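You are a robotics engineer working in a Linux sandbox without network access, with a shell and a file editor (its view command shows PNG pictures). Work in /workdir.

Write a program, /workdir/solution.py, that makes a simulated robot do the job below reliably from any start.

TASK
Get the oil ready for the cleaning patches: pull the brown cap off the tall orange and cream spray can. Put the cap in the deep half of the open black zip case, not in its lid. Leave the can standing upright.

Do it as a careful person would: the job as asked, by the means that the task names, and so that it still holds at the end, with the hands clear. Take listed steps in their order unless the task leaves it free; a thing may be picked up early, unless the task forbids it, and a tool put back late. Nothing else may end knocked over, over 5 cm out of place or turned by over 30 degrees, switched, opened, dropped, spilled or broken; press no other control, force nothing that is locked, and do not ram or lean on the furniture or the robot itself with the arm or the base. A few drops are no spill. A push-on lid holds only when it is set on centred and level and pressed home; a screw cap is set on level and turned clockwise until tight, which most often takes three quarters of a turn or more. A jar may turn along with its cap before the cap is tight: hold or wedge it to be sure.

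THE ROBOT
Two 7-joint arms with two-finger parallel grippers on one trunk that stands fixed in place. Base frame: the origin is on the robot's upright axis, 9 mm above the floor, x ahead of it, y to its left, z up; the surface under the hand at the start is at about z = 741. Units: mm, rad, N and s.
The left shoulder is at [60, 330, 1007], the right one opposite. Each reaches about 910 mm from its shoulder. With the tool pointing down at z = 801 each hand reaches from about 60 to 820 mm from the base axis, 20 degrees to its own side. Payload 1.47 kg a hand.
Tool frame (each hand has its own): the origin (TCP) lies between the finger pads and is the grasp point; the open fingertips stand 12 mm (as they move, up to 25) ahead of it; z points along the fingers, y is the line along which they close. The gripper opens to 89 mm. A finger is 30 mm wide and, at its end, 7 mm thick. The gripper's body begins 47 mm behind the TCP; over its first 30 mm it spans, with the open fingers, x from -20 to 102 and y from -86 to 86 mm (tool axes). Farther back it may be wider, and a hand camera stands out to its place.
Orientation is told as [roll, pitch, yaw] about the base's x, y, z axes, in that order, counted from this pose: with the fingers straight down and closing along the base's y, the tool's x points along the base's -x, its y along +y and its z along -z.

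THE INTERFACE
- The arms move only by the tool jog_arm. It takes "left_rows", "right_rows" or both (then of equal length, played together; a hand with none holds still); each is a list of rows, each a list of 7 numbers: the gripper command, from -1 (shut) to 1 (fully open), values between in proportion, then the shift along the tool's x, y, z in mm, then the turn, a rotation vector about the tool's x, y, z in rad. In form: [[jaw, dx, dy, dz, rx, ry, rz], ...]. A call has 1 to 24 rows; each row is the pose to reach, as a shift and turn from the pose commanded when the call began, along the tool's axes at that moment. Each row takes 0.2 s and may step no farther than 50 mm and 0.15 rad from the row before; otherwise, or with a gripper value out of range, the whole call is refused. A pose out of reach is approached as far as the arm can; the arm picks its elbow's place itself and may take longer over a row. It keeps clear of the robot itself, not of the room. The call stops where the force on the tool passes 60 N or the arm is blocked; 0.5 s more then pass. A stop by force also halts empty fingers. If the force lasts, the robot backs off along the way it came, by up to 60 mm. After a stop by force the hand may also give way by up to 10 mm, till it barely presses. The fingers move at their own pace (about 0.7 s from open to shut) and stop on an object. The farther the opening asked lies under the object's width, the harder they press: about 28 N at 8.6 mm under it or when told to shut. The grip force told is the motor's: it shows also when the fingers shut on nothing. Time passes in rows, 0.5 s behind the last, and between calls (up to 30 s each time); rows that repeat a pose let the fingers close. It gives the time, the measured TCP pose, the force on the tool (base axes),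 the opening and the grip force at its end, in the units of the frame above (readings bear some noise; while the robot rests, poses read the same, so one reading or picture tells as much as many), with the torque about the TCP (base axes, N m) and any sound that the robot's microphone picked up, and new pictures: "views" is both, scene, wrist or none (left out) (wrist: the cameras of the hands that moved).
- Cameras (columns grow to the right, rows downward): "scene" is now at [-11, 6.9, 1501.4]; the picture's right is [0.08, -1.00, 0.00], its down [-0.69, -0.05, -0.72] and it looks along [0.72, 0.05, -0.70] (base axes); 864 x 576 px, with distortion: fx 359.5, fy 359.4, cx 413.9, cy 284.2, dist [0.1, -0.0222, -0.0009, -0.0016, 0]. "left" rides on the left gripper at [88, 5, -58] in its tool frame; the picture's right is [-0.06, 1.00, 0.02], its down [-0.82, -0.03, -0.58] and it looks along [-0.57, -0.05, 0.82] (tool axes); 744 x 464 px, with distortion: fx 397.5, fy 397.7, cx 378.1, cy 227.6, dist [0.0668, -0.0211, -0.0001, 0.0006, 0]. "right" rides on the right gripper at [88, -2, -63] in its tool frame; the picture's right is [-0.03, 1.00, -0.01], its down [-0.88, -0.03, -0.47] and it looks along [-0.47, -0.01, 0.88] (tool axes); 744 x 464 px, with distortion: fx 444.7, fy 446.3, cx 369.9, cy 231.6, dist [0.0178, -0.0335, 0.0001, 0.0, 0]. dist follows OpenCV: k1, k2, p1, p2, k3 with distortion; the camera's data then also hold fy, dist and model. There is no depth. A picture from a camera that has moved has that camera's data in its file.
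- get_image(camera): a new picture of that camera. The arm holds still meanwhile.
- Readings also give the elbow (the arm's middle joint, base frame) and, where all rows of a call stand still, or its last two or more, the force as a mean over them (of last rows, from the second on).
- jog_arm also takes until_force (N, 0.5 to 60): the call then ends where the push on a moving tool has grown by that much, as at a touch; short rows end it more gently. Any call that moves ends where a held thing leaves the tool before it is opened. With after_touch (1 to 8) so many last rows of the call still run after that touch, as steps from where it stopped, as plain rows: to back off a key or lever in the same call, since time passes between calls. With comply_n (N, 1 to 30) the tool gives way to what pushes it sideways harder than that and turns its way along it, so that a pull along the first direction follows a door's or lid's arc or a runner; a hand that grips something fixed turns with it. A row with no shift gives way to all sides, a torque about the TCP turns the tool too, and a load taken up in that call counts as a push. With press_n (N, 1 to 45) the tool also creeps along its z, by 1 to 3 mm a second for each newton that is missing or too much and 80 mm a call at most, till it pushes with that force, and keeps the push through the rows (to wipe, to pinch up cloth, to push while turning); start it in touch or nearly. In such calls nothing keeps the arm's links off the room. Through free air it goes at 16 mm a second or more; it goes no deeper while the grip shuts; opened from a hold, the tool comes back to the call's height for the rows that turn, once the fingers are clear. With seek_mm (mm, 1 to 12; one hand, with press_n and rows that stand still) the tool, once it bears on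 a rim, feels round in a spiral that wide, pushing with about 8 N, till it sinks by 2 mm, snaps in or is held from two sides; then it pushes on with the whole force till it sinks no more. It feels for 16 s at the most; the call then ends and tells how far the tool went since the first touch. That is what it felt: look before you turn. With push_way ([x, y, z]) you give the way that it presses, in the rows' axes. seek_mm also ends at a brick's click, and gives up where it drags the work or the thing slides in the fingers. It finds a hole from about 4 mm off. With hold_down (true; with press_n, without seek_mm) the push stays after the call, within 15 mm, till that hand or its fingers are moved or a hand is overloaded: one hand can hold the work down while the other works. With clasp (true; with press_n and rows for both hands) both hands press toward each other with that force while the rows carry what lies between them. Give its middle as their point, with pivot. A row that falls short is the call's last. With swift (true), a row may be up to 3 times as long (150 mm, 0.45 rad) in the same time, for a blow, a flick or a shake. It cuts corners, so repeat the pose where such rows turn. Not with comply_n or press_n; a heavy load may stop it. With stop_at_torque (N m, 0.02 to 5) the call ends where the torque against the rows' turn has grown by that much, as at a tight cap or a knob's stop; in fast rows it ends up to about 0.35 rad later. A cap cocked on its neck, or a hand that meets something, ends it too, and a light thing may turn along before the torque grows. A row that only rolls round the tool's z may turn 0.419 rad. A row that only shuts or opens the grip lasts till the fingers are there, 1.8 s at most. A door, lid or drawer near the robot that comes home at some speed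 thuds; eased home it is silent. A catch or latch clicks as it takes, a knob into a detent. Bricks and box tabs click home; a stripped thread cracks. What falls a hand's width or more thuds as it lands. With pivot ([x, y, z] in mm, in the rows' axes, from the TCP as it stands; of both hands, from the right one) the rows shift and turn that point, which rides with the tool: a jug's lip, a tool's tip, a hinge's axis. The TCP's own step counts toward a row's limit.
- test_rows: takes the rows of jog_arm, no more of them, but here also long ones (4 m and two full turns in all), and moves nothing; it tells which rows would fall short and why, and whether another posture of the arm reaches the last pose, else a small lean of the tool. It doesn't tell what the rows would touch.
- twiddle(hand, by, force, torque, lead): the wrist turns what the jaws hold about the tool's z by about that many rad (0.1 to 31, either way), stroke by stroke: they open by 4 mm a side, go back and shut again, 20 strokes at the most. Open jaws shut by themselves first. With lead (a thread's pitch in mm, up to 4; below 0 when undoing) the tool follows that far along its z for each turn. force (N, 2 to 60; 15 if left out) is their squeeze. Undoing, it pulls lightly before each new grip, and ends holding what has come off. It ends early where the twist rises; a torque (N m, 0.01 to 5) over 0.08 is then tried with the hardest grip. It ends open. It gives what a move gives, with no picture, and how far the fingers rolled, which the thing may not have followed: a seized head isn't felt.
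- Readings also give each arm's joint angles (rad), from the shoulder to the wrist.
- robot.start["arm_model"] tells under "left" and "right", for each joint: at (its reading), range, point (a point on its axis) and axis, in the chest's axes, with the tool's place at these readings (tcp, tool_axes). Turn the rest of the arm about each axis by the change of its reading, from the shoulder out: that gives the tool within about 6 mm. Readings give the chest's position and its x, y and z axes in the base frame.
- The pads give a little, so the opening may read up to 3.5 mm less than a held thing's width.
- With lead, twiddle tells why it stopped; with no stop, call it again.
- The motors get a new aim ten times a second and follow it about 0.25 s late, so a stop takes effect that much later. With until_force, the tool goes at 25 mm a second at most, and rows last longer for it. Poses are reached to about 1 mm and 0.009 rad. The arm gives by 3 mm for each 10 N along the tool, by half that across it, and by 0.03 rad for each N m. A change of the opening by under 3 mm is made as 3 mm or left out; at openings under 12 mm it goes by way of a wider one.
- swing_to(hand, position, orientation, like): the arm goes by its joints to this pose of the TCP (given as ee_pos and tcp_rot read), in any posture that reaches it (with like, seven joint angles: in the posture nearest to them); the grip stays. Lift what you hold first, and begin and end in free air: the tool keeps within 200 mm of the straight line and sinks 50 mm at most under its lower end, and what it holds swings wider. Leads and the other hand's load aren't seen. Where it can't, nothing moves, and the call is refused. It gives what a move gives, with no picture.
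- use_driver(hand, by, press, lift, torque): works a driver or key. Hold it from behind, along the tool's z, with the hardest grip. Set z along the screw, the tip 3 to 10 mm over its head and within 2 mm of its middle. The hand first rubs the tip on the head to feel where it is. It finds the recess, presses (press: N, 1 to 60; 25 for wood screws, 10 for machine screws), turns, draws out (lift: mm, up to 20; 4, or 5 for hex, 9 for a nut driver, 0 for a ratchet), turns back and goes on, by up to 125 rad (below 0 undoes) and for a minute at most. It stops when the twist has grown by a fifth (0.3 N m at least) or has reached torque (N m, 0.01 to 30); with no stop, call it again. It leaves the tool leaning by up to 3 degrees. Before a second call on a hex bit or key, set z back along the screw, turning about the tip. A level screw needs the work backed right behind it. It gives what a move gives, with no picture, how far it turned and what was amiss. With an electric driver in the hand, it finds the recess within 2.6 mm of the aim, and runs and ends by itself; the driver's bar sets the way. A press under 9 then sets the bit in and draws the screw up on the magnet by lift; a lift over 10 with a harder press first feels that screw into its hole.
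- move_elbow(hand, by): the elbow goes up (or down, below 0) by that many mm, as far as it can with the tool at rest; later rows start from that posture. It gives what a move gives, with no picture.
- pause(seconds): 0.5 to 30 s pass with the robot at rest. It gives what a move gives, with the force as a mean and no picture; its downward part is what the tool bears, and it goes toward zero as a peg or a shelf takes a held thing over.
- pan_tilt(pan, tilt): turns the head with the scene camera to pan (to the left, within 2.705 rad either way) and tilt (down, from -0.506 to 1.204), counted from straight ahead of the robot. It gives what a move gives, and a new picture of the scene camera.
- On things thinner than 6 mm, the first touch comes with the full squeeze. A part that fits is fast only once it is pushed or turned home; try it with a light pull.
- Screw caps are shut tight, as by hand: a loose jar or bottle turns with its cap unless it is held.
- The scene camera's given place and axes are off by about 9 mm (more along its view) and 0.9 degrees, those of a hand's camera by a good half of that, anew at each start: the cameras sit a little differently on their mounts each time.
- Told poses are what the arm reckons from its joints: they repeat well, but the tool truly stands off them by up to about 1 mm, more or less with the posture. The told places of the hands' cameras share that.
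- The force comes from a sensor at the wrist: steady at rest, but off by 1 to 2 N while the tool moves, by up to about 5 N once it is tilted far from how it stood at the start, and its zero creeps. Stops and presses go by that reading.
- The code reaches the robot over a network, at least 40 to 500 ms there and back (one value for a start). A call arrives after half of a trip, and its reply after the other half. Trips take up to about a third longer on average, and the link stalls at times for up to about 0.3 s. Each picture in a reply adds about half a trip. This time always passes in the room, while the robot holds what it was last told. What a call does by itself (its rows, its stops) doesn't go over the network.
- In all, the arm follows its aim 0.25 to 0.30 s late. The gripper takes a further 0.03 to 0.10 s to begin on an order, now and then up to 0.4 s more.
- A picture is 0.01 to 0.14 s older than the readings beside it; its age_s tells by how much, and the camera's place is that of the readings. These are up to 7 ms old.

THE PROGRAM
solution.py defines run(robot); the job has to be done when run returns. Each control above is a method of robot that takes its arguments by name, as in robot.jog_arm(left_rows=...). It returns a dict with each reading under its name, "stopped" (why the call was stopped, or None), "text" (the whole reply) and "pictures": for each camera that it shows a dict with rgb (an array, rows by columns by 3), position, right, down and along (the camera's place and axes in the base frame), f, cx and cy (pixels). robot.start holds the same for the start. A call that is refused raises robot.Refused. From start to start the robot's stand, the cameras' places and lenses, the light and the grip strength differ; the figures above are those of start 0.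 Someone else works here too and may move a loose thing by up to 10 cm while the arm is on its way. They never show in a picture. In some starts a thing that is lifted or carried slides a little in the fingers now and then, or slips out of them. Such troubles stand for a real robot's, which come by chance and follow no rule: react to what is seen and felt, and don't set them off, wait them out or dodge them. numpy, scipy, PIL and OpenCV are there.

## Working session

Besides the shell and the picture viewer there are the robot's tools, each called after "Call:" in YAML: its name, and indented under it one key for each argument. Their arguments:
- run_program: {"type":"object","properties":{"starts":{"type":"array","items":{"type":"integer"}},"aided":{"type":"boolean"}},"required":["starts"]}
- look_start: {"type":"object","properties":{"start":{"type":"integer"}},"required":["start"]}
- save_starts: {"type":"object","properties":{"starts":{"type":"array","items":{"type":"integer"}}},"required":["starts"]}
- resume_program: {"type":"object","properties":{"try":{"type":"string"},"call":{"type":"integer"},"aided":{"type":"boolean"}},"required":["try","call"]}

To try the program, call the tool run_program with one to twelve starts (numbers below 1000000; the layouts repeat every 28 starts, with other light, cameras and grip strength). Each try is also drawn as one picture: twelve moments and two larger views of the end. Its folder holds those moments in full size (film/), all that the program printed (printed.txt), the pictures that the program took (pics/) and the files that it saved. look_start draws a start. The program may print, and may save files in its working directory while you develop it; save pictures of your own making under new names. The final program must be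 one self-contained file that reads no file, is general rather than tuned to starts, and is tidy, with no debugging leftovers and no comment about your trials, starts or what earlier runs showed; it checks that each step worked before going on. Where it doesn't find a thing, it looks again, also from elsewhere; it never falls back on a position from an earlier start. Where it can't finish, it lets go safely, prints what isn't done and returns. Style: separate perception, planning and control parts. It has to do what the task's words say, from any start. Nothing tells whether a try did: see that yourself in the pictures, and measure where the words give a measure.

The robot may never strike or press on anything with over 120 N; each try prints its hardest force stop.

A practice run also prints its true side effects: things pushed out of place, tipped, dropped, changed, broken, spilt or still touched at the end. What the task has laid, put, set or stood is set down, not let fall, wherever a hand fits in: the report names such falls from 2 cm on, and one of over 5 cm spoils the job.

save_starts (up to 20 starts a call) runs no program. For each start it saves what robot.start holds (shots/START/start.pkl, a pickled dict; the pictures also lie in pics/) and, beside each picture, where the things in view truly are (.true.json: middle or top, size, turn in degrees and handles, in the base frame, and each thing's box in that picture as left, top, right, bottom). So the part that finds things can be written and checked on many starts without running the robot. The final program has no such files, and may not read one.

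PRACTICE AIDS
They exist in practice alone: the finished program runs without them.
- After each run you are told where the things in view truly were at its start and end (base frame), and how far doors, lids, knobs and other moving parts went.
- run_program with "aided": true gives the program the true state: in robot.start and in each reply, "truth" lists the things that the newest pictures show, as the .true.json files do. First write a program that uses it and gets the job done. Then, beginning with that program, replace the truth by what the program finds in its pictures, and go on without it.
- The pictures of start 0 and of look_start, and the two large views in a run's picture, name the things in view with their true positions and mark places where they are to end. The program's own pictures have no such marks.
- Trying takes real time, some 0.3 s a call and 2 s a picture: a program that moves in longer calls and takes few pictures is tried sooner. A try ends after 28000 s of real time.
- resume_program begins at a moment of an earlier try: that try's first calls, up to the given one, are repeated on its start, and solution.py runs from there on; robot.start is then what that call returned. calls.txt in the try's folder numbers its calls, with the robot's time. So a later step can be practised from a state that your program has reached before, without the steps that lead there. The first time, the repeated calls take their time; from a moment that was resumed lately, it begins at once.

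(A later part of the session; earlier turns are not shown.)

View /workdir/pics/cans.png

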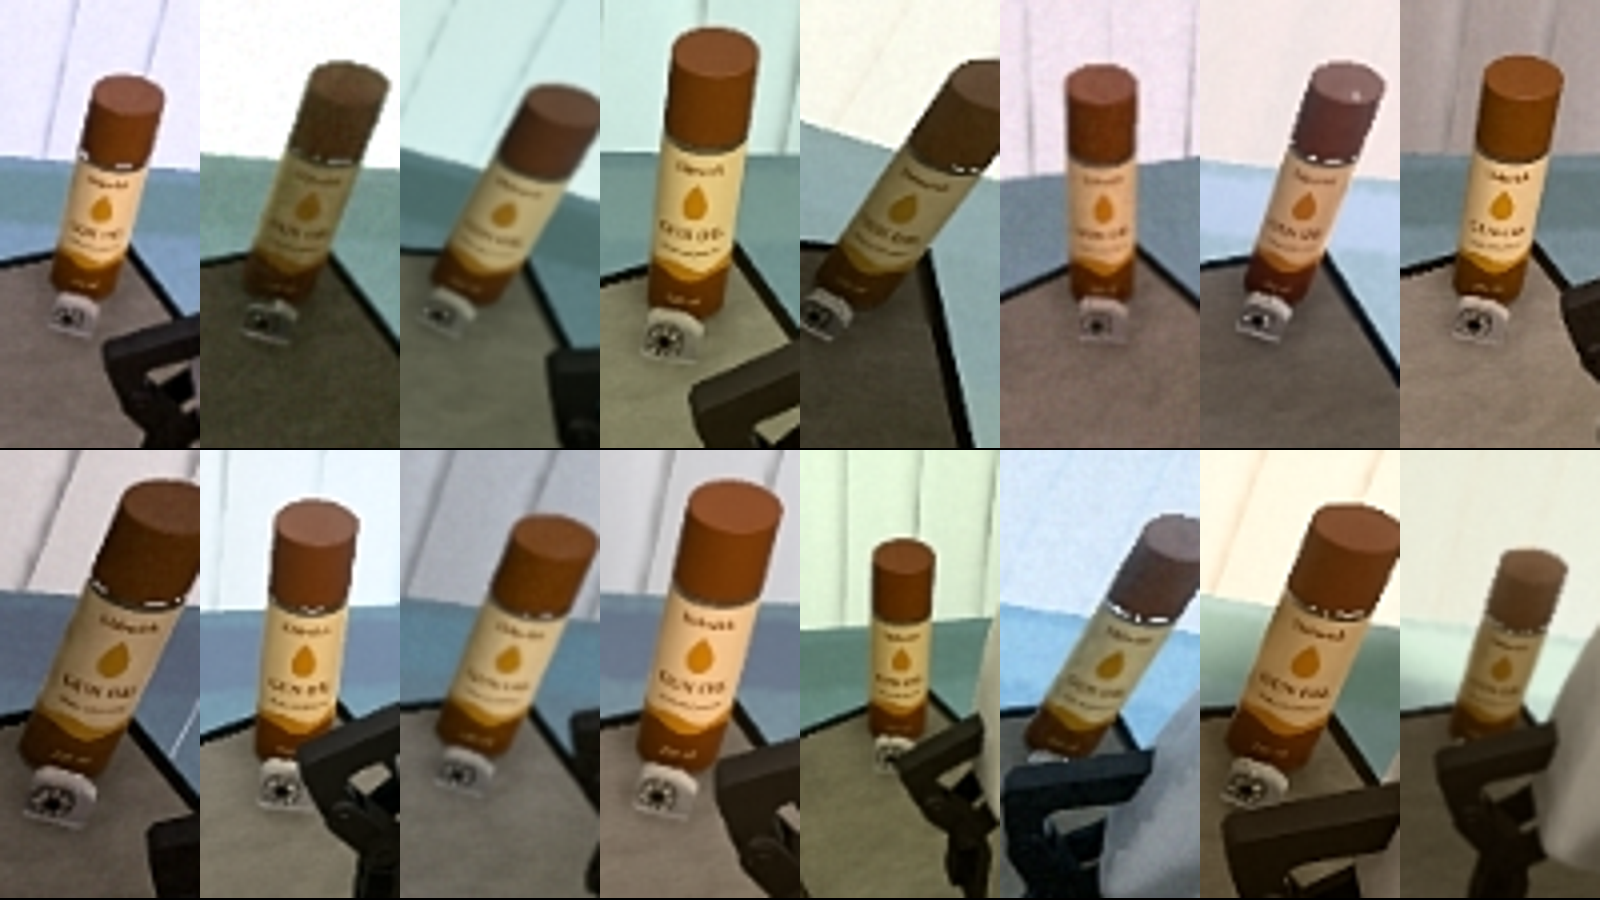

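```bash
mkdir -p /workdir/dev; cd /workdir; cat > dev/kin.py <<'EOF'
import numpy as np, pickle
from scipy.spatial.transform import Rotation as Rot
from scipy.optimize import least_squares
def fk(m,q,chest=np.array([0,0,1007.])):
    R=np.eye(3); t=np.zeros(3); pts=[]
    for p,a,d in zip(np.array(m['point']),np.array(m['axis']),np.array(q)-m['at']):
        pts.append(R@p+t+chest)
        Ri=Rot.from_rotvec(a/np.linalg.norm(a)*d).as_matrix()
        t=R@(p-Ri@p)+t; R=R@Ri
    return R@np.array(m['tcp'])+t+chest, R@np.array(m['tool_axes']).T, np.array(pts)
def ik(m,p,R,q0,w=0.5):
    lo,hi=np.array(m['range']).T
    def f(q):
        pp,RR,_=fk(m,q)
        return np.r_[pp-p,300*Rot.from_matrix(R.T@RR).as_rotvec(),w*(q-q0)]
    s=least_squares(f,np.clip(q0,lo+.01,hi-.01),bounds=(lo,hi))
    return s.x,np.linalg.norm(s.fun[:6])
R0=np.diag([-1.,1,-1])
def rpy(r,p,y): return Rot.from_euler('xyz',[r,p,y]).as_matrix()@R0
if __name__=='__main__':
    np.set_printoptions(precision=2,suppress=True,linewidth=200)
    m=pickle.load(open('shots/0/start.pkl','rb'))['arm_model']['right']
    for can in [(901,-243),(933,-218),(883,-62),(700,-270),(500,-200),(450,-150)]:
        for pitch in [20,25,30,35,40,45]:
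            yaw=np.arctan2(can[1]+330,can[0]-60)
            R=rpy(0,-np.radians(90-pitch),yaw)
            q,e=ik(m,np.array([*can,850.]),R,np.array([yaw,1.2,0,2.5,0,0.2,-3.0]))
            print(can,pitch,q,round(e,1),fk(m,q)[2][[3,4]].round().tolist())
EOF
python3 dev/kin.py
```

```text
(901, -243) 20 [ 0.12  1.23 -0.06  1.14 -0.04 -0.45 -3.05] 0.0 [[352.0, -296.0, 1055.0], [645.0, -276.0, 863.0]]
(901, -243) 25 [ 0.12  1.18 -0.04  1.17 -0.06 -0.34 -3.05] 0.0 [[349.0, -299.0, 1070.0], [647.0, -276.0, 886.0]]
(901, -243) 30 [ 0.1   1.14 -0.02  1.17 -0.08 -0.21 -3.05] 0.0 [[347.0, -301.0, 1081.0], [651.0, -276.0, 908.0]]
(901, -243) 35 [ 0.09  1.12  0.    1.14 -0.1  -0.08 -3.05] 0.0 [[345.0, -304.0, 1088.0], [657.0, -275.0, 930.0]]
(901, -243) 40 [ 0.08  1.11  0.03  1.09 -0.12  0.07 -3.05] 0.0 [[345.0, -307.0, 1090.0], [665.0, -274.0, 951.0]]
(901, -243) 45 [ 0.06  1.12  0.07  1.02 -0.14  0.22 -3.05] 0.0 [[346.0, -309.0, 1088.0], [675.0, -273.0, 971.0]]
(933, -218) 20 [ 0.13  1.43 -0.04  0.75 -0.06 -0.26 -3.05] 0.0 [[355.0, -293.0, 996.0], [678.0, -257.0, 863.0]]
(933, -218) 25 [ 0.12  1.37 -0.01  0.8  -0.08 -0.16 -3.05] 0.0 [[355.0, -294.0, 1014.0], [680.0, -257.0, 886.0]]
(933, -218) 30 [ 0.11  1.34  0.02  0.79 -0.11 -0.04 -3.05] 0.0 [[355.0, -296.0, 1024.0], [684.0, -257.0, 908.0]]
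(933, -218) 35 [ 0.1   1.33  0.05  0.74 -0.14  0.11 -3.05] 0.0 [[355.0, -298.0, 1026.0], [690.0, -256.0, 930.0]]
(933, -218) 40 [ 0.09  1.36  0.11  0.62 -0.19  0.29 -3.05] 0.0 [[356.0, -299.0, 1016.0], [698.0, -255.0, 951.0]]
(933, -218) 45 [ 0.08  1.45  0.24  0.4  -0.31  0.51 -3.05] 4.0 [[355.0, -295.0, 990.0], [703.0, -254.0, 970.0]]
(883, -62) 20 [ 0.33  1.33 -0.05  0.95 -0.05 -0.36 -3.05] 0.0 [[342.0, -237.0, 1027.0], [640.0, -148.0, 863.0]]
(883, -62) 25 [ 0.32  1.28 -0.03  0.98 -0.07 -0.25 -3.05] 0.0 [[341.0, -239.0, 1042.0], [642.0, -148.0, 886.0]]
(883, -62) 30 [ 0.31  1.24 -0.    0.98 -0.09 -0.12 -3.05] 0.0 [[341.0, -242.0, 1053.0], [646.0, -146.0, 908.0]]
(883, -62) 35 [ 0.29  1.22  0.02  0.95 -0.11  0.01 -3.05] 0.0 [[340.0, -244.0, 1058.0], [652.0, -144.0, 930.0]]
(883, -62) 40 [ 0.28  1.22  0.06  0.88 -0.14  0.17 -3.05] 0.0 [[341.0, -246.0, 1057.0], [659.0, -142.0, 951.0]]
(883, -62) 45 [ 0.27  1.26  0.11  0.76 -0.18  0.35 -3.05] 0.0 [[343.0, -247.0, 1048.0], [668.0, -139.0, 971.0]]
(700, -270) 20 [ 0.19  0.77 -0.11  2.18 -0.02 -1.02 -3.05] 0.0 [[297.0, -291.0, 1182.0], [444.0, -301.0, 863.0]]
(700, -270) 25 [ 0.18  0.7  -0.11  2.2  -0.03 -0.89 -3.05] 0.0 [[286.0, -294.0, 1198.0], [446.0, -301.0, 886.0]]
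(700, -270) 30 [ 0.18  0.64 -0.1   2.21 -0.05 -0.75 -3.05] 0.0 [[274.0, -298.0, 1211.0], [450.0, -300.0, 908.0]]
(700, -270) 35 [ 0.16  0.58 -0.09  2.2  -0.06 -0.6  -3.05] 0.0 [[263.0, -302.0, 1223.0], [456.0, -300.0, 930.0]]
(700, -270) 40 [ 0.14  0.54 -0.07  2.19 -0.07 -0.46 -3.05] 0.0 [[254.0, -306.0, 1232.0], [464.0, -299.0, 951.0]]
(700, -270) 45 [ 0.12  0.5  -0.05  2.16 -0.09 -0.3  -3.05] 0.0 [[246.0, -310.0, 1238.0], [474.0, -298.0, 971.0]]
(500, -200) 20 [ 0.43  0.63 -0.14  2.78 -0.   -1.48 -3.05] 0.0 [[259.0, -248.0, 1213.0], [255.0, -279.0, 863.0]]
(500, -200) 25 [ 0.45  0.52 -0.17  2.81 -0.02 -1.32 -3.05] 0.0 [[236.0, -255.0, 1235.0], [257.0, -279.0, 886.0]]
(500, -200) 30 [ 0.48  0.41 -0.2   2.84 -0.04 -1.15 -3.05] 0.0 [[211.0, -264.0, 1255.0], [261.0, -278.0, 908.0]]
(500, -200) 35 [ 0.51  0.31 -0.24  2.85 -0.05 -0.96 -3.05] 0.0 [[185.0, -274.0, 1271.0], [266.0, -276.0, 930.0]]
(500, -200) 40 [ 0.56  0.21 -0.29  2.84 -0.07 -0.78 -3.05] 0.0 [[162.0, -284.0, 1283.0], [274.0, -274.0, 951.0]]
(500, -200) 45 [ 0.62  0.13 -0.36  2.82 -0.08 -0.59 -3.05] 0.0 [[141.0, -295.0, 1291.0], [283.0, -271.0, 971.0]]
(450, -150) 20 [ 0.57  0.64 -0.14  2.85  0.   -1.57 -3.05] 0.0 [[247.0, -218.0, 1210.0], [219.0, -264.0, 863.0]]
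(450, -150) 25 [ 0.6   0.52 -0.17  2.9  -0.02 -1.4  -3.05] 0.0 [[223.0, -230.0, 1235.0], [221.0, -263.0, 886.0]]
(450, -150) 30 [ 0.64  0.4  -0.21  2.92 -0.04 -1.22 -3.05] 0.0 [[196.0, -243.0, 1257.0], [224.0, -261.0, 908.0]]
(450, -150) 35 [ 0.7   0.28 -0.28  2.94 -0.05 -1.02 -3.05] 0.0 [[168.0, -259.0, 1275.0], [230.0, -259.0, 930.0]]
(450, -150) 40 [ 0.8   0.17 -0.39  2.94 -0.07 -0.82 -3.05] 0.0 [[141.0, -275.0, 1288.0], [237.0, -256.0, 951.0]]
(450, -150) 45 [ 1.08  0.08 -0.68  2.92 -0.09 -0.63 -3.05] 0.0 [[119.0, -290.0, 1296.0], [246.0, -252.0, 971.0]]
```

Call:
look_start:
  start: 3

```text
time_s: 0.0
left_ee_pos: [425.5, 182.0, 1035.7]
left_tcp_rot: [0.0, 0.0, 0.0]
left_force: [0.0, 0.0, 0.0]
left_wrist_torque: [0.0, 0.0, 0.0]
left_finger_gap: 88.8
left_finger_force: 0.1
left_joint angles: [1.271, -0.41, -0.745, 2.128, -0.281, 1.333, -2.505]
left_elbow: [69.8, 418.2, 1291.0]
right_ee_pos: [345.8, -181.5, 1101.2]
right_tcp_rot: [0.002, 0.0, 0.004]
right_force: [0.0, 0.0, 0.0]
right_wrist_torque: [0.0, 0.0, 0.0]
right_finger_gap: 88.8
right_finger_force: 0.1
right_joint angles: [1.063, -0.583, -0.408, 2.133, -0.218, 1.552, -2.424]
right_elbow: [18.9, -445.9, 1278.1]
chest position: [-0.1, -0.2, 1007.1]
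chest axes: [[1.0, 0.0, 0.0], [0.0, 1.0, 0.0], [0.0, 0.0, 1.0]]
head pan, tilt: [-0.058, 0.92]
pictures: runs/002_start3/pics/000_scene.png, runs/002_start3/pics/000_right.png, runs/002_start3/pics/000_left.png
```

View /workdir/runs/002_start3/pics/000_left.png

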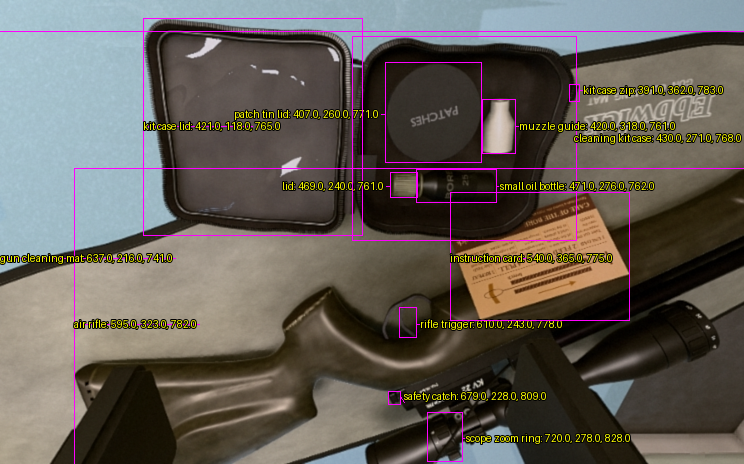

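```bash
cd /workdir; cat > dev/lib0.py <<'EOF'
import pickle
import numpy as np
from scipy.spatial.transform import Rotation as Rot
np.set_printoptions(precision=2, suppress=True, linewidth=200)
R0 = np.diag([-1., 1, -1])
def rpy(r, p, y): return Rot.from_euler('xyz', [r, p, y]).as_matrix() @ R0
def to_rpy(R): return Rot.from_matrix(R @ R0).as_euler('xyz')
def side(yaw, pitch): return rpy(0, -(np.pi / 2 - pitch), yaw)
class Bot:
    def __init__(s, robot):
        s.r = robot; s.last = robot.start; s.jaw = {'left': 1., 'right': 1.}; s.n = 0
    def pose(s, h): return np.array(s.last[h + '_ee_pos'], float), rpy(*s.last[h + '_tcp_rot'])
    def rows(s, h, p, R, step=40, turn=0.13):
        p0, Ra = s.pose(h)
        if R is None: R = Ra
        d = Ra.T @ (np.array(p) - p0); w = Rot.from_matrix(Ra.T @ R).as_rotvec()
        n = int(max(1, np.ceil(np.linalg.norm(d) / step), np.ceil(np.linalg.norm(w) / turn)))
        return [[s.jaw[h], *map(float, d * k / n), *map(float, w * k / n)] for k in range(1, n + 1)]
    def move(s, h, p, R=None, step=40, **kw):
        if R is None: R = s.pose(h)[1]
        for _ in range(6):
            rows = s.rows(h, p, R, step)
            s.last = s.r.jog_arm(**{h + '_rows': rows[:24]}, **kw)
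            if len(rows) <= 24 or s.last['stopped']: break
        s.say(h, 'move')
    def grip(s, h, j):
        s.jaw[h] = j
        s.last = s.r.jog_arm(**{h + '_rows': [[j, 0, 0, 0, 0, 0, 0]] * 2}); s.say(h, 'grip')
    def say(s, h, t):
        L = s.last
        print(t, h, L['time_s'], L[h + '_ee_pos'], L[h + '_tcp_rot'], 'F', L[h + '_force'], 'T', L[h+'_wrist_torque'], 'gap', L[h + '_finger_gap'], L[h + '_finger_force'], 'q', L[h + '_joint angles'], L['stopped'])
    def snap(s, cam, name):
        r = s.r.get_image(camera=cam)
        pickle.dump(r, open(f'{name}.pkl', 'wb'))
        return r
def thing(r, name, key='centre'):
    return [t for t in r['truth'] if t['name'] == name and key in t][0]
EOF
cat > dev/e1.py <<'EOF'
def run(robot):
    b = Bot(robot)
    print(type(robot.start['truth']), str(robot.start['truth'])[:300])
    can = np.array(thing(robot.start, 'gun oil can')['centre'])
    case = np.array(thing(robot.start, 'cleaning kit case', 'top')['top'])
    b.move('left', case + [0, 0, 250], rpy(0, 0.35, 0))
    r = b.snap('left', 'a1'); print(r['text']); print(r.keys())
    b.move('left', case + [-20, -10, 130], rpy(0, 0, 0))
    b.snap('left', 'a2')
    b.move('left', case + [-110, 0, 170], rpy(0, 0.6, 0))
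    b.snap('left', 'a3')
    yaw = np.arctan2(can[1] + 330, can[0] - 60)
    u = np.array([np.cos(yaw), np.sin(yaw), 0])
    R = side(yaw, np.radians(33))
    b.move('right', can - 250 * u + [0, 0, 120], R)
    print(b.last['text'])
    r = b.snap('right', 'b1'); print([t for t in r['truth'] if t.get('centre', [0])[0] > 750])
    b.move('right', can - 120 * u + [0, 0, 70], R)
    r = b.snap('right', 'b2'); print([t for t in r['truth'] if t.get('centre', [0])[0] > 750])
    t = robot.test_rows(right_rows=b.rows('right', can + [0, 0, 30] + 60 * u, R, 15)); print(t)
    b.snap('scene', 's1')
EOF
cat dev/lib0.py dev/e1.py > solution.py
```

```text
(no output)
```

Call:
run_program:
  starts: [3]
  aided: true

```text
start 3: the program ran to its end; ended at 13 s after 12 calls; force stops 0; side effects: none; picture: runs/003_start3/film.png
truly, at the start (base frame, mm): gun oil can middle [933.0, -218.0, 819.0], turned -104.0 degrees; cleaning kit case top [431.0, 275.0, 749.0], turned -94.0 degrees; patch tin lid middle [407.0, 260.0, 771.0], turned -96.0 degrees; kit case lid middle [421.0, 118.0, 765.0], turned to 189.6 degrees (shut 0.0, open 200.0); lid middle [469.0, 240.0, 761.0], turned 174.0 degrees; patch tin middle [407.0, 260.0, 761.0], turned -96.0 degrees; cleaning kit case middle [430.0, 271.0, 768.0], turned -94.0 degrees; small oil bottle middle [471.0, 276.0, 762.0], turned 174.0 degrees; muzzle guide middle [420.0, 318.0, 761.0], turned -86.0 degrees; kit case zip middle [391.0, 362.0, 783.0], slid to -0.0 (shut 0.0, open 92.0); rifle trigger middle [610.0, 243.0, 778.0], turned to -0.0 degrees (shut 0.0, open 10.0); air rifle middle [595.0, 323.0, 782.0], turned -65.0 degrees; instruction card middle [540.0, 365.0, 775.0], its own corners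 [[490.0, 422.0, 745.0], [533.0, 291.0, 745.0], [589.0, 309.0, 805.0], [547.0, 440.0, 805.0]], 78% lying open; safety catch middle [679.0, 228.0, 809.0], slid to -4.0 (shut -4.0, open 4.0); gun cleaning mat middle [637.0, 216.0, 741.0], its own corners [[372.0, 735.0, 728.0], [625.0, -368.0, 743.0], [996.0, -263.0, 743.0], [643.0, 689.0, 725.0]], 100% lying open; scope zoom ring middle [720.0, 278.0, 828.0], turned to 0.0 degrees (shut 0.0, open 90.0)
truly, at the end (base frame, mm): gun oil can middle [933.0, -218.0, 819.0], turned -104.0 degrees; cleaning kit case top [431.0, 275.0, 749.0], turned -94.0 degrees; gun oil can cap middle [933.0, -218.0, 899.0], turned -104.0 degrees; empty rifle magazine middle [879.0, -202.0, 759.0], turned -110.0 degrees; patch tin lid middle [407.0, 260.0, 771.0], turned -96.0 degrees; kit case zip middle [391.0, 362.0, 783.0], slid to -0.0 (shut 0.0, open 92.0); patch tin middle [407.0, 260.0, 761.0], turned -96.0 degrees; muzzle guide middle [420.0, 318.0, 761.0], turned -86.0 degrees; cleaning kit case middle [430.0, 271.0, 768.0], turned -94.0 degrees; small oil bottle middle [471.0, 276.0, 762.0], turned 174.0 degrees; lid middle [469.0, 240.0, 761.0], turned 174.0 degrees; swab pot middle [768.0, -439.0, 786.0], turned -132.0 degrees; kit case lid middle [421.0, 118.0, 765.0], turned to 189.6 degrees (shut 0.0, open 200.0); clear pump cover middle [1021.0, -120.0, 757.0], turned -96.0 degrees; instruction card middle [540.0, 365.0, 775.0], its own corners [[490.0, 422.0, 745.0], [533.0, 291.0, 745.0], [589.0, 309.0, 805.0], [547.0, 440.0, 805.0]], 78% lying open; rifle trigger middle [610.0, 243.0, 778.0], turned to -0.0 degrees (shut 0.0, open 10.0)
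truly, parts that move: kit case lid turns from 0 (shut) to 200 (open) degrees: 189.6 at the start, 189.6 to 189.6 on the way, 189.6 at the end; kit case zip slides from 0 (shut) to 92 (open) mm: -0 at the start, -0 to -0 on the way, -0 at the end; rifle trigger turns from 0 (shut) to 10 (open) degrees: -0 at the start, -0 to -0 on the way, -0 at the end; safety catch slides from -4 (shut) to 4 (open) mm: -4 at the start, -4 to -4 on the way, -4 at the end; scope zoom ring turns from 0 (shut) to 90 (open) degrees: 0 at the start, 0 to 0 on the way, 0 at the end
 cap', 'centre': [933.0, -218.0, 899.0], 'size': [53.0, 53.0, 46.0], 'yaw': -104.0, 'tilt': 0, 'foot_top_z': [876.0, 922.0]}, {'name': 'empty rifle magazine', 'centre': [879.0, -202.0, 759.0], 'size': [38.0, 29.0, 15.0], 'yaw': -110.0, 'tilt': 90, 'foot_top_z': [745.0, 774.0]}, {'name': 'patch tin lid', 'centre': [407.0, 260.0, 771.0], 'size': [75.0, 75.0, 9.0], 'yaw': -96.0, 'tilt': 0, 'foot_top_z': [767.0, 776.0]}, {'name': 'kit case zip', 'centre': [391.0, 362.0, 783.0], 'handles': [[391.0, 364.0, 775.0]], 'moves': 'slides', 'axis': [1.0, -0.08, 0.0], 'now': -0.0, 'shut_open': [0.0, 92.0]}, {'name': 'patch tin', 'centre': [407.0, 260.0, 761.0], 'size': [68.0, 68.0, 24.0], 'yaw': -96.0, 'tilt': 0, 'foot_top_z': [749.0, 773.0]}, {'name': 'muzzle guide', 'centre': [420.0, 318.0, 761.0], 'size': [25.0, 24.0, 40.0], 'yaw': -86.0, 'tilt': 90, 'foot_top_z': [749.0, 772.0]}, {'name': 'cleaning kit case', 'centre': [430.0, 271.0, 768.0], 'size': [165.0, 150.0, 47.0], 'yaw': -94.0, 'tilt': 0, 'foot_top_z': [745.0, 792.0]}, {'name': 'small oil bottle', 'centre': [471.0, 276.0, 762.0], 'size': [27.0, 27.0, 86.0], 'yaw': 174.0, 'tilt': 90, 'foot_top_z': [745.0, 779.0]}, {'name': 'lid', 'centre': [469.0, 240.0, 761.0], 'size':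 [21.0, 21.0, 20.0], 'yaw': 174.0, 'tilt': 90, 'foot_top_z': [749.0, 774.0]}, {'name': 'kit case lid', 'centre': [421.0, 118.0, 765.0], 'handles': [[416.0, 44.0, 756.0]], 'moves': 'turns', 'axis': [1.0, -0.08, 0.06], 'pivot': [425.0, 194.0, 790.0], 'now': 189.6, 'shut_open': [0.0, 200.0]}, {'name': 'clear pump cover', 'centre': [1021.0, -120.0, 757.0], 'size': [25.0, 25.0, 34.0], 'yaw': -96.0, 'tilt': 0, 'foot_top_z': [740.0, 774.0]}, {'name': 'instruction card', 'centre': [540.0, 365.0, 775.0], 'corners': [[589.0, 309.0, 805.0], [547.0, 440.0, 805.0], [490.0, 422.0, 745.0], [533.0, 291.0, 745.0]], 'top_z': 805.0, 'own_corners': [[490.0, 422.0, 745.0], [533.0, 291.0, 745.0], [589.0, 309.0, 805.0], [547.0, 440.0, 805.0]], 'lies_open': 0.78}, {'name': 'rifle trigger', 'centre': [610.0, 243.0, 778.0], 'moves': 'turns', 'axis': [-0.38, -0.11, 0.92], 'pivot': [628.0, 255.0, 787.0], 'now': -0.0, 'shut_open': [0.0, 10.0]}, {'name': 'cleaning patch', 'centre': [617.0, -450.0, 741.0], 'corners': [[623.0, -486.0, 741.0], [628.0, -415.0, 741.0], [610.0, -414.0, 741.0], [605.0, -485.0, 742.0]], 'top_z': 744.0, 'own_corners': [[610.0, -414.0, 741.0], [605.0, -485.0, 742.0], [623.0, -486.0, 741.0], [628.0, -415.0, 741.0]], 'lies_open': 1.0}], 'pictures': {}}
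```

```bash
cd /workdir/runs/003_start3; ls . pics film; cut -c1-600 printed.txt | grep -v '^left_\|^right_\|^chest'; cat calls.txt | cut -c1-200; python3 -c "
from PIL import Image
import glob
f=sorted(glob.glob('pics/*.png')); print(f)
f=[x for x in f if not '000_' in x]
W=Image.new('RGB',(744*2,464*3))
for j,x in enumerate(f[:6]): W.paste(Image.open(x).resize((744,464)),((j%2)*744,(j//2)*464))
W.save('/workdir/pics/v.png')"
```

```text
.:
a1.pkl
a2.pkl
a3.pkl
b1.pkl
b2.pkl
calls.txt
film
film.png
pics
printed.txt
s1.pkl
solution.py

film:
00_0s.png
01_0s.png
02_6s.png
03_6s.png
04_6s.png
05_12s.png
06_12s.png
07_13s.png
08_13s.png
09_13s.png
10_13s.png
11_13s.png

pics:
000_left.json
000_left.png
000_right.json
000_right.png
000_scene.json
000_scene.png
002_left.json
002_left.png
004_left.json
004_left.png
007_left.json
007_left.png
009_right.json
009_right.png
012_right.json
012_right.png
014_scene.json
014_scene.png
<class 'list'> [{'name': 'gun oil can', 'centre': [933.0, -218.0, 819.0], 'size': [53.0, 53.0, 148.0], 'yaw': -104.0, 'tilt': 0, 'foot_top_z': [744.0, 893.0]}, {'name': 'cleaning kit case', 'top': [431.0, 275.0, 749.0], 'size': [120.0, 114.0], 'yaw': -94.0}, {'name': 'patch tin lid', 'centre': [407.0, 260.0, 771.0
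move left 1.4 [431.2, 275.4, 998.9] [-0.004, 0.351, 0.0] F [0.6, -0.2, 0.1] T [0.06, 0.09, -0.03] gap 88.8 0.1 q [1.286, -0.108, -1.122, 1.969, -0.033, 1.566, -2.953] None
taken
dict_keys(['stopped', 'text', 'taken', 'truth', 'pictures'])
move left 3.6 [410.7, 265.3, 879.5] [0.002, 0.005, 0.003] F [0.4, 0.4, -0.5] T [-0.05, 0.05, 0.01] gap 88.8 0.1 q [1.134, -0.412, -0.937, 2.553, -0.429, 0.894, -2.618] None
move left 6.0 [321.1, 274.5, 918.4] [0.002, 0.592, 0.0] F [0.2, 0.1, -0.1] T [0.03, 0.04, -0.01] gap 88.8 0.0 q [1.264, -0.265, -1.072, 2.321, -0.082, 1.529, -2.838] None
move right 9.5 [684.5, -249.4, 938.5] [-0.002, -0.99, 0.127] F [-0.9, -0.5, -0.7] T [0.04, -0.19, 0.06] gap 88.8 0.1 q [0.661, 0.403, -0.689, 2.257, -0.492, -0.506, -2.55] None
time_s: 9.5
right joints allow a turn about the tool's z of: [6.283, -2.443]
head pan, tilt: [-0.058, 0.92]
[{'name': 'gun oil can', 'centre': [933.0, -218.0, 819.0], 'size': [53.0, 53.0, 148.0], 'yaw': -104.0, 'tilt': 0, 'foot_top_z': [744.0, 893.0]}, {'name': 'long cotton swab', 'centre': [775.0, -433.0, 801.0], 'size': [6.0, 6.0, 140.0], 'yaw': -82.0, 'tilt': 37, 'foot_top_z': [742.0, 860.0]}, {'name': 'gun oil can cap', 'centre': [933.0, -218.0, 899.0], 'size': [53.0, 53.0, 46.0], 'yaw': -104.0, 'tilt': 0, 'foot_top_z': [876.0, 922.0]}, {'name': 'swab pot', 'centre': [768.0, -439.0, 786.0], 'size': [75.0, 75.0, 92.0], 'yaw': -132.0, 'tilt': 0, 'foot_top_z': [740.0, 832.0]}, {'name': 'empty rifle
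move right 11.7 [815.2, -233.0, 891.1] [0.002, -1.002, 0.126] F [-1.1, -0.6, 0.1] T [0.03, -0.12, 0.06] gap 88.8 0.1 q [0.309, 0.805, -0.38, 1.642, -0.641, -0.372, -2.349] None
[{'name': 'gun oil can', 'centre': [933.0, -218.0, 819.0], 'size': [53.0, 53.0, 148.0], 'yaw': -104.0, 'tilt': 0, 'foot_top_z': [744.0, 893.0]}, {'name': 'gun oil can cap', 'centre': [933.0, -218.0, 899.0], 'size': [53.0, 53.0, 46.0], 'yaw': -104.0, 'tilt': 0, 'foot_top_z': [876.0, 922.0]}, {'name': 'empty rifle magazine', 'centre': [879.0, -202.0, 759.0], 'size': [38.0, 29.0, 15.0], 'yaw': -110.0, 'tilt': 90, 'foot_top_z': [745.0, 774.0]}, {'name': 'clear pump cover', 'centre': [1021.0, -120.0, 757.0], 'size': [25.0, 25.0, 34.0], 'yaw': -96.0, 'tilt': 0, 'foot_top_z': [740.0, 774.0]}]
{'stopped': None, 'text': 'right hand would fall short: row 10, 11, 12, 13 (row 10: joint 7 at its end (1 is at the shoulder); short by 6.0 mm and 0.0 rad; no clear posture reaches the last pose from here)', 'right hand would fall short': 'row 10, 11, 12, 13 (row 10: joint 7 at its end (1 is at the shoulder); short by 6.0 mm and 0.0 rad; no clear posture reaches the last pose from here)', 'truth': [{'name': 'gun oil can', 'centre': [933.0, -218.0, 819.0], 'size': [53.0, 53.0, 148.0], 'yaw': -104.0, 'tilt': 0, 'foot_top_z': [744.0, 893.0]}, {'name': 'cleaning kit case', 'top': [431.0, 275.0, 74
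1 1.4 s jog_arm
2 1.7 s get_image
3 3.6 s jog_arm
4 3.9 s get_image
5 6.0 s jog_arm
6 6.3 s get_image
7 9.5 s jog_arm
8 9.8 s get_image
9 11.7 s jog_arm
10 12.0 s get_image
11 12.5 s test_rows
12 12.9 s get_image
['pics/000_left.png', 'pics/000_right.png', 'pics/000_scene.png', 'pics/002_left.png', 'pics/004_left.png', 'pics/007_left.png', 'pics/009_right.png', 'pics/012_right.png', 'pics/014_scene.png']
```

View /workdir/pics/v.png

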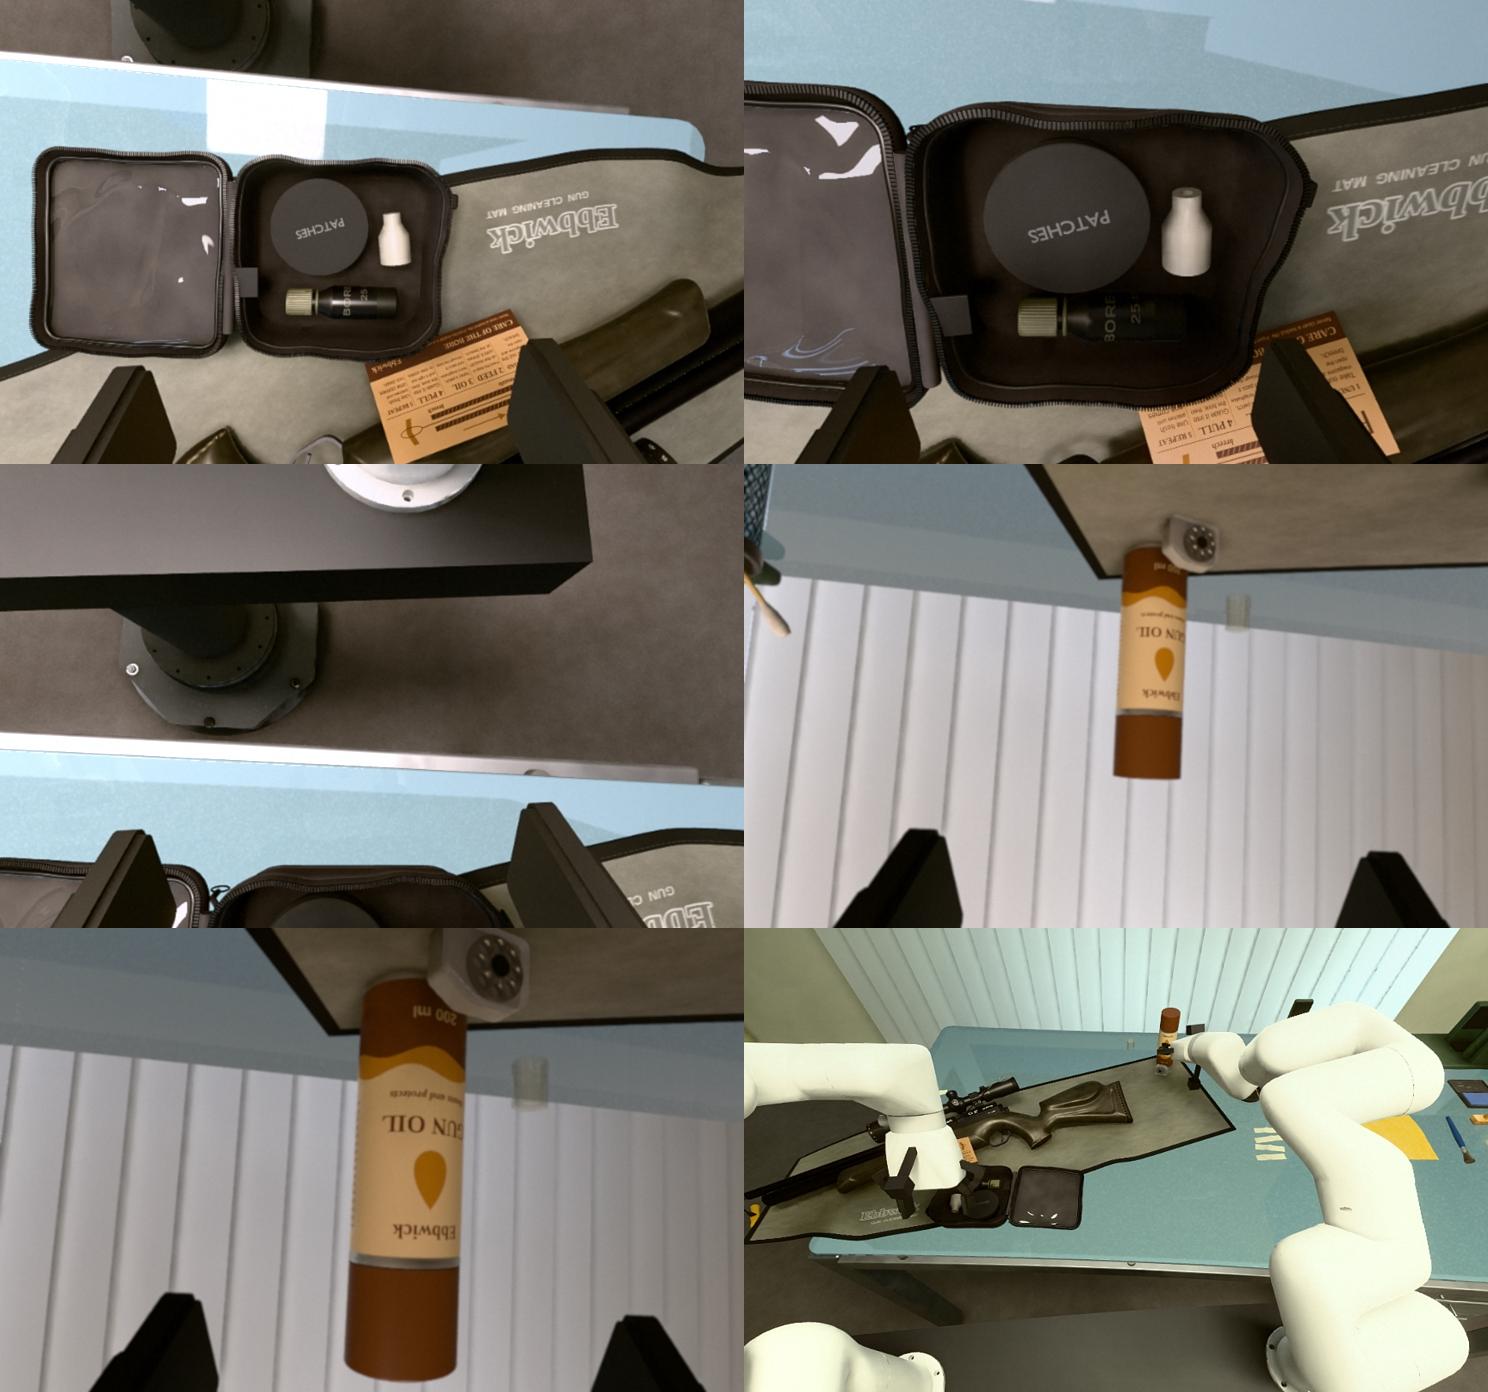

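View /workdir/runs/003_start3/film.png

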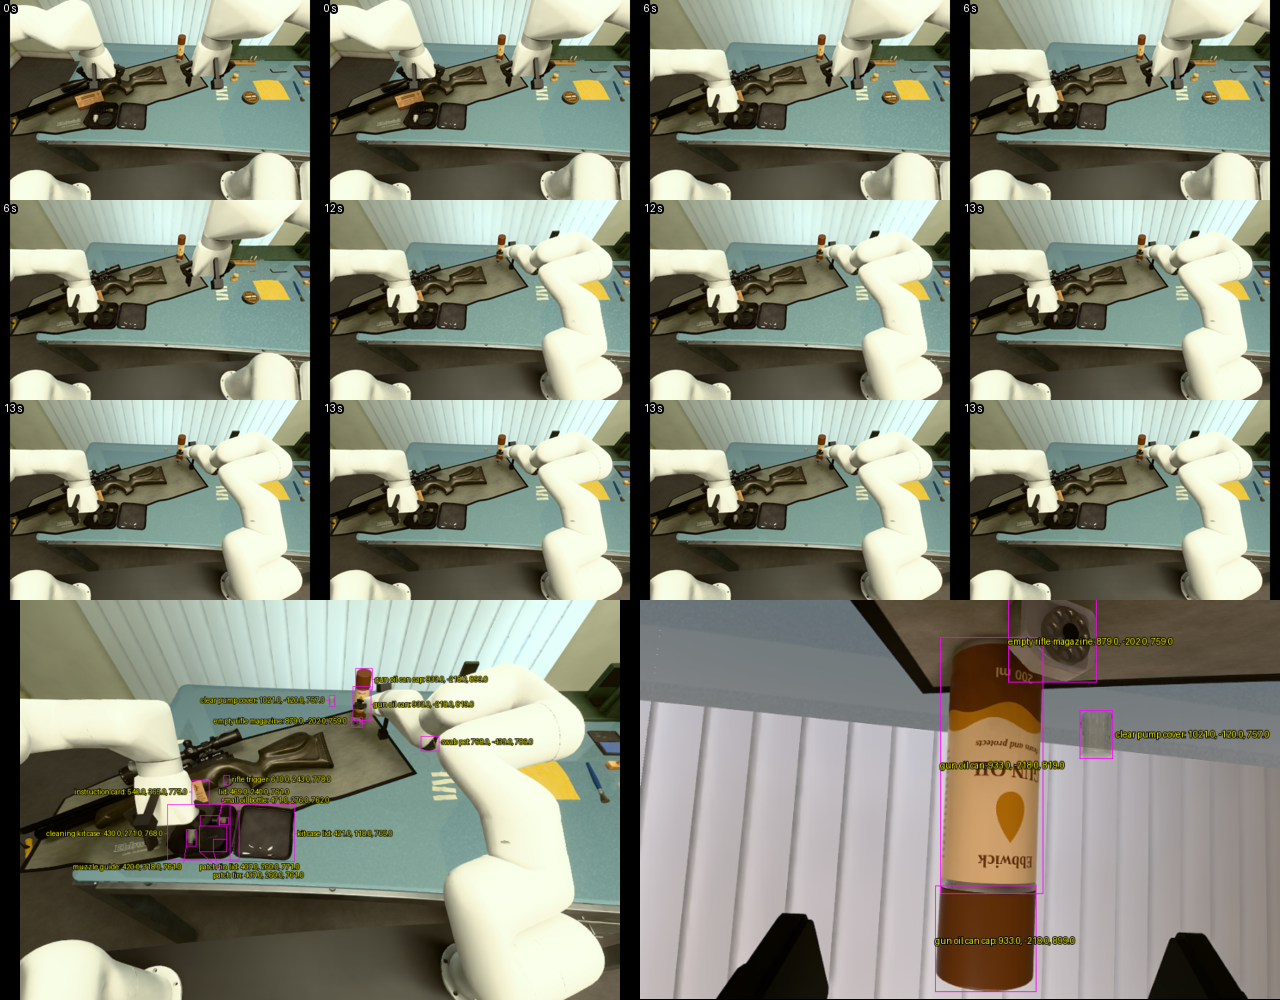

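```bash
cd /workdir; cat > dev/e2.py <<'EOF'
def tell(r, *names):
    for t in r['truth']:
        if t['name'] in names and 'centre' in t: print('   truth', t['name'], t['centre'], t.get('yaw'), t.get('tilt'))
def run(robot):
    b = Bot(robot)
    c = thing(robot.start, 'gun oil can')
    can = np.array([*c['centre'][:2], c['foot_top_z'][0]])
    tin = thing(robot.start, 'patch tin lid')
    yaw = np.arctan2(can[1] + 330, can[0] - 60)
    u = np.array([np.cos(yaw), np.sin(yaw), 0]); Z = np.array([0, 0, 1.])
    P = np.radians(33)
    R = side(yaw, P)
    b.move('right', can - 250 * u + 170 * Z, R)
    r = b.snap('right', 'b1'); tell(r, 'gun oil can')
    c = thing(r, 'gun oil can'); can = np.array([*c['centre'][:2], c['foot_top_z'][0]])
    b.move('right', can - 110 * u + 125 * Z, R)
    r = b.snap('right', 'b2'); tell(r, 'gun oil can')
    c = thing(r, 'gun oil can'); can = np.array([*c['centre'][:2], c['foot_top_z'][0]])
    b.move('right', can - 55 * u + 100 * Z, R)
    r = b.snap('right', 'b3'); tell(r, 'gun oil can')
    c = thing(r, 'gun oil can'); can = np.array([*c['centre'][:2], c['foot_top_z'][0]])
    b.move('right', can + 100 * Z, R, step=15)
    b.grip('right', -1)
    r = b.snap('right', 'b4'); tell(r, 'gun oil can')
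    b.move('right', can + 170 * Z, R, step=15)
    W = np.array([500, -130, can[2] + 170]); wy = np.radians(40)
    b.move('right', W, side(wy, P), step=25)
    r = b.snap('right', 'b5'); tell(r, 'gun oil can')
    pl = np.array([420, 100, 1090.])
    b.move('left', pl, rpy(0, 0, 2.0))
    RL = rpy(0, 0, wy + np.pi)
    b.move('left', W + 160 * Z + [-20, 100, 0], RL)
    b.move('left', W + 140 * Z, RL)
    r = b.snap('left', 'c1'); tell(r, 'gun oil can', 'gun oil can cap')
    b.move('left', W + 63 * Z, RL, step=15)
    r = b.snap('left', 'c2')
    b.grip('left', -1); b.say('right', '')
    b.snap('scene', 's1')
    for k in range(1, 9):
        b.last = robot.jog_arm(left_rows=[[-1, 0, 0, -3, 0, 0, 0]] * 3); b.say('left', 'pull'); print('      R', b.last['right_ee_pos'], b.last['right_force'])
    b.move('left', W + 140 * Z, RL, step=8)
    r = b.snap('left', 'c3'); tell(r, 'gun oil can', 'gun oil can cap')
    b.snap('scene', 's2')
    t = np.array([*tin['centre'][:2], tin['foot_top_z'][1]])
    RL = rpy(0, 0, np.pi)
    b.move('left', t + [40, 0, 300], RL)
    b.move('left', t + [40, 0, 130], RL)
    r = b.snap('left', 'c4'); tell(r, 'gun oil can cap', 'patch tin lid')
    tin = thing(r, 'patch tin lid'); t = np.array([*tin['centre'][:2], tin['foot_top_z'][1]])
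    b.move('left', t + [0, 0, 60], RL)
    r = b.snap('left', 'c5')
    b.move('left', t + [0, 0, 20], RL, step=3, until_force=3)
    print(b.last['text'][:300])
    b.grip('left', 0.45)
    b.move('left', t + [0, 0, 130], RL, step=20)
    r = b.snap('left', 'c6'); tell(r, 'gun oil can cap', 'patch tin lid')
    b.move('left', t + [0, 0, 250], RL)
    b.move('right', can + 170 * Z, R, step=25)
    b.move('right', can + 115 * Z, R, step=25)
    b.move('right', can + 85 * Z, R, step=2.5, until_force=3)
    b.grip('right', 1)
    b.move('right', can - 60 * u + 110 * Z, R, step=15)
    b.move('right', can - 150 * u + 140 * Z, R)
    r = b.snap('right', 'b6'); tell(r, 'gun oil can')
EOF
cat dev/lib0.py dev/e2.py > solution.py
```

```text
(no output)
```

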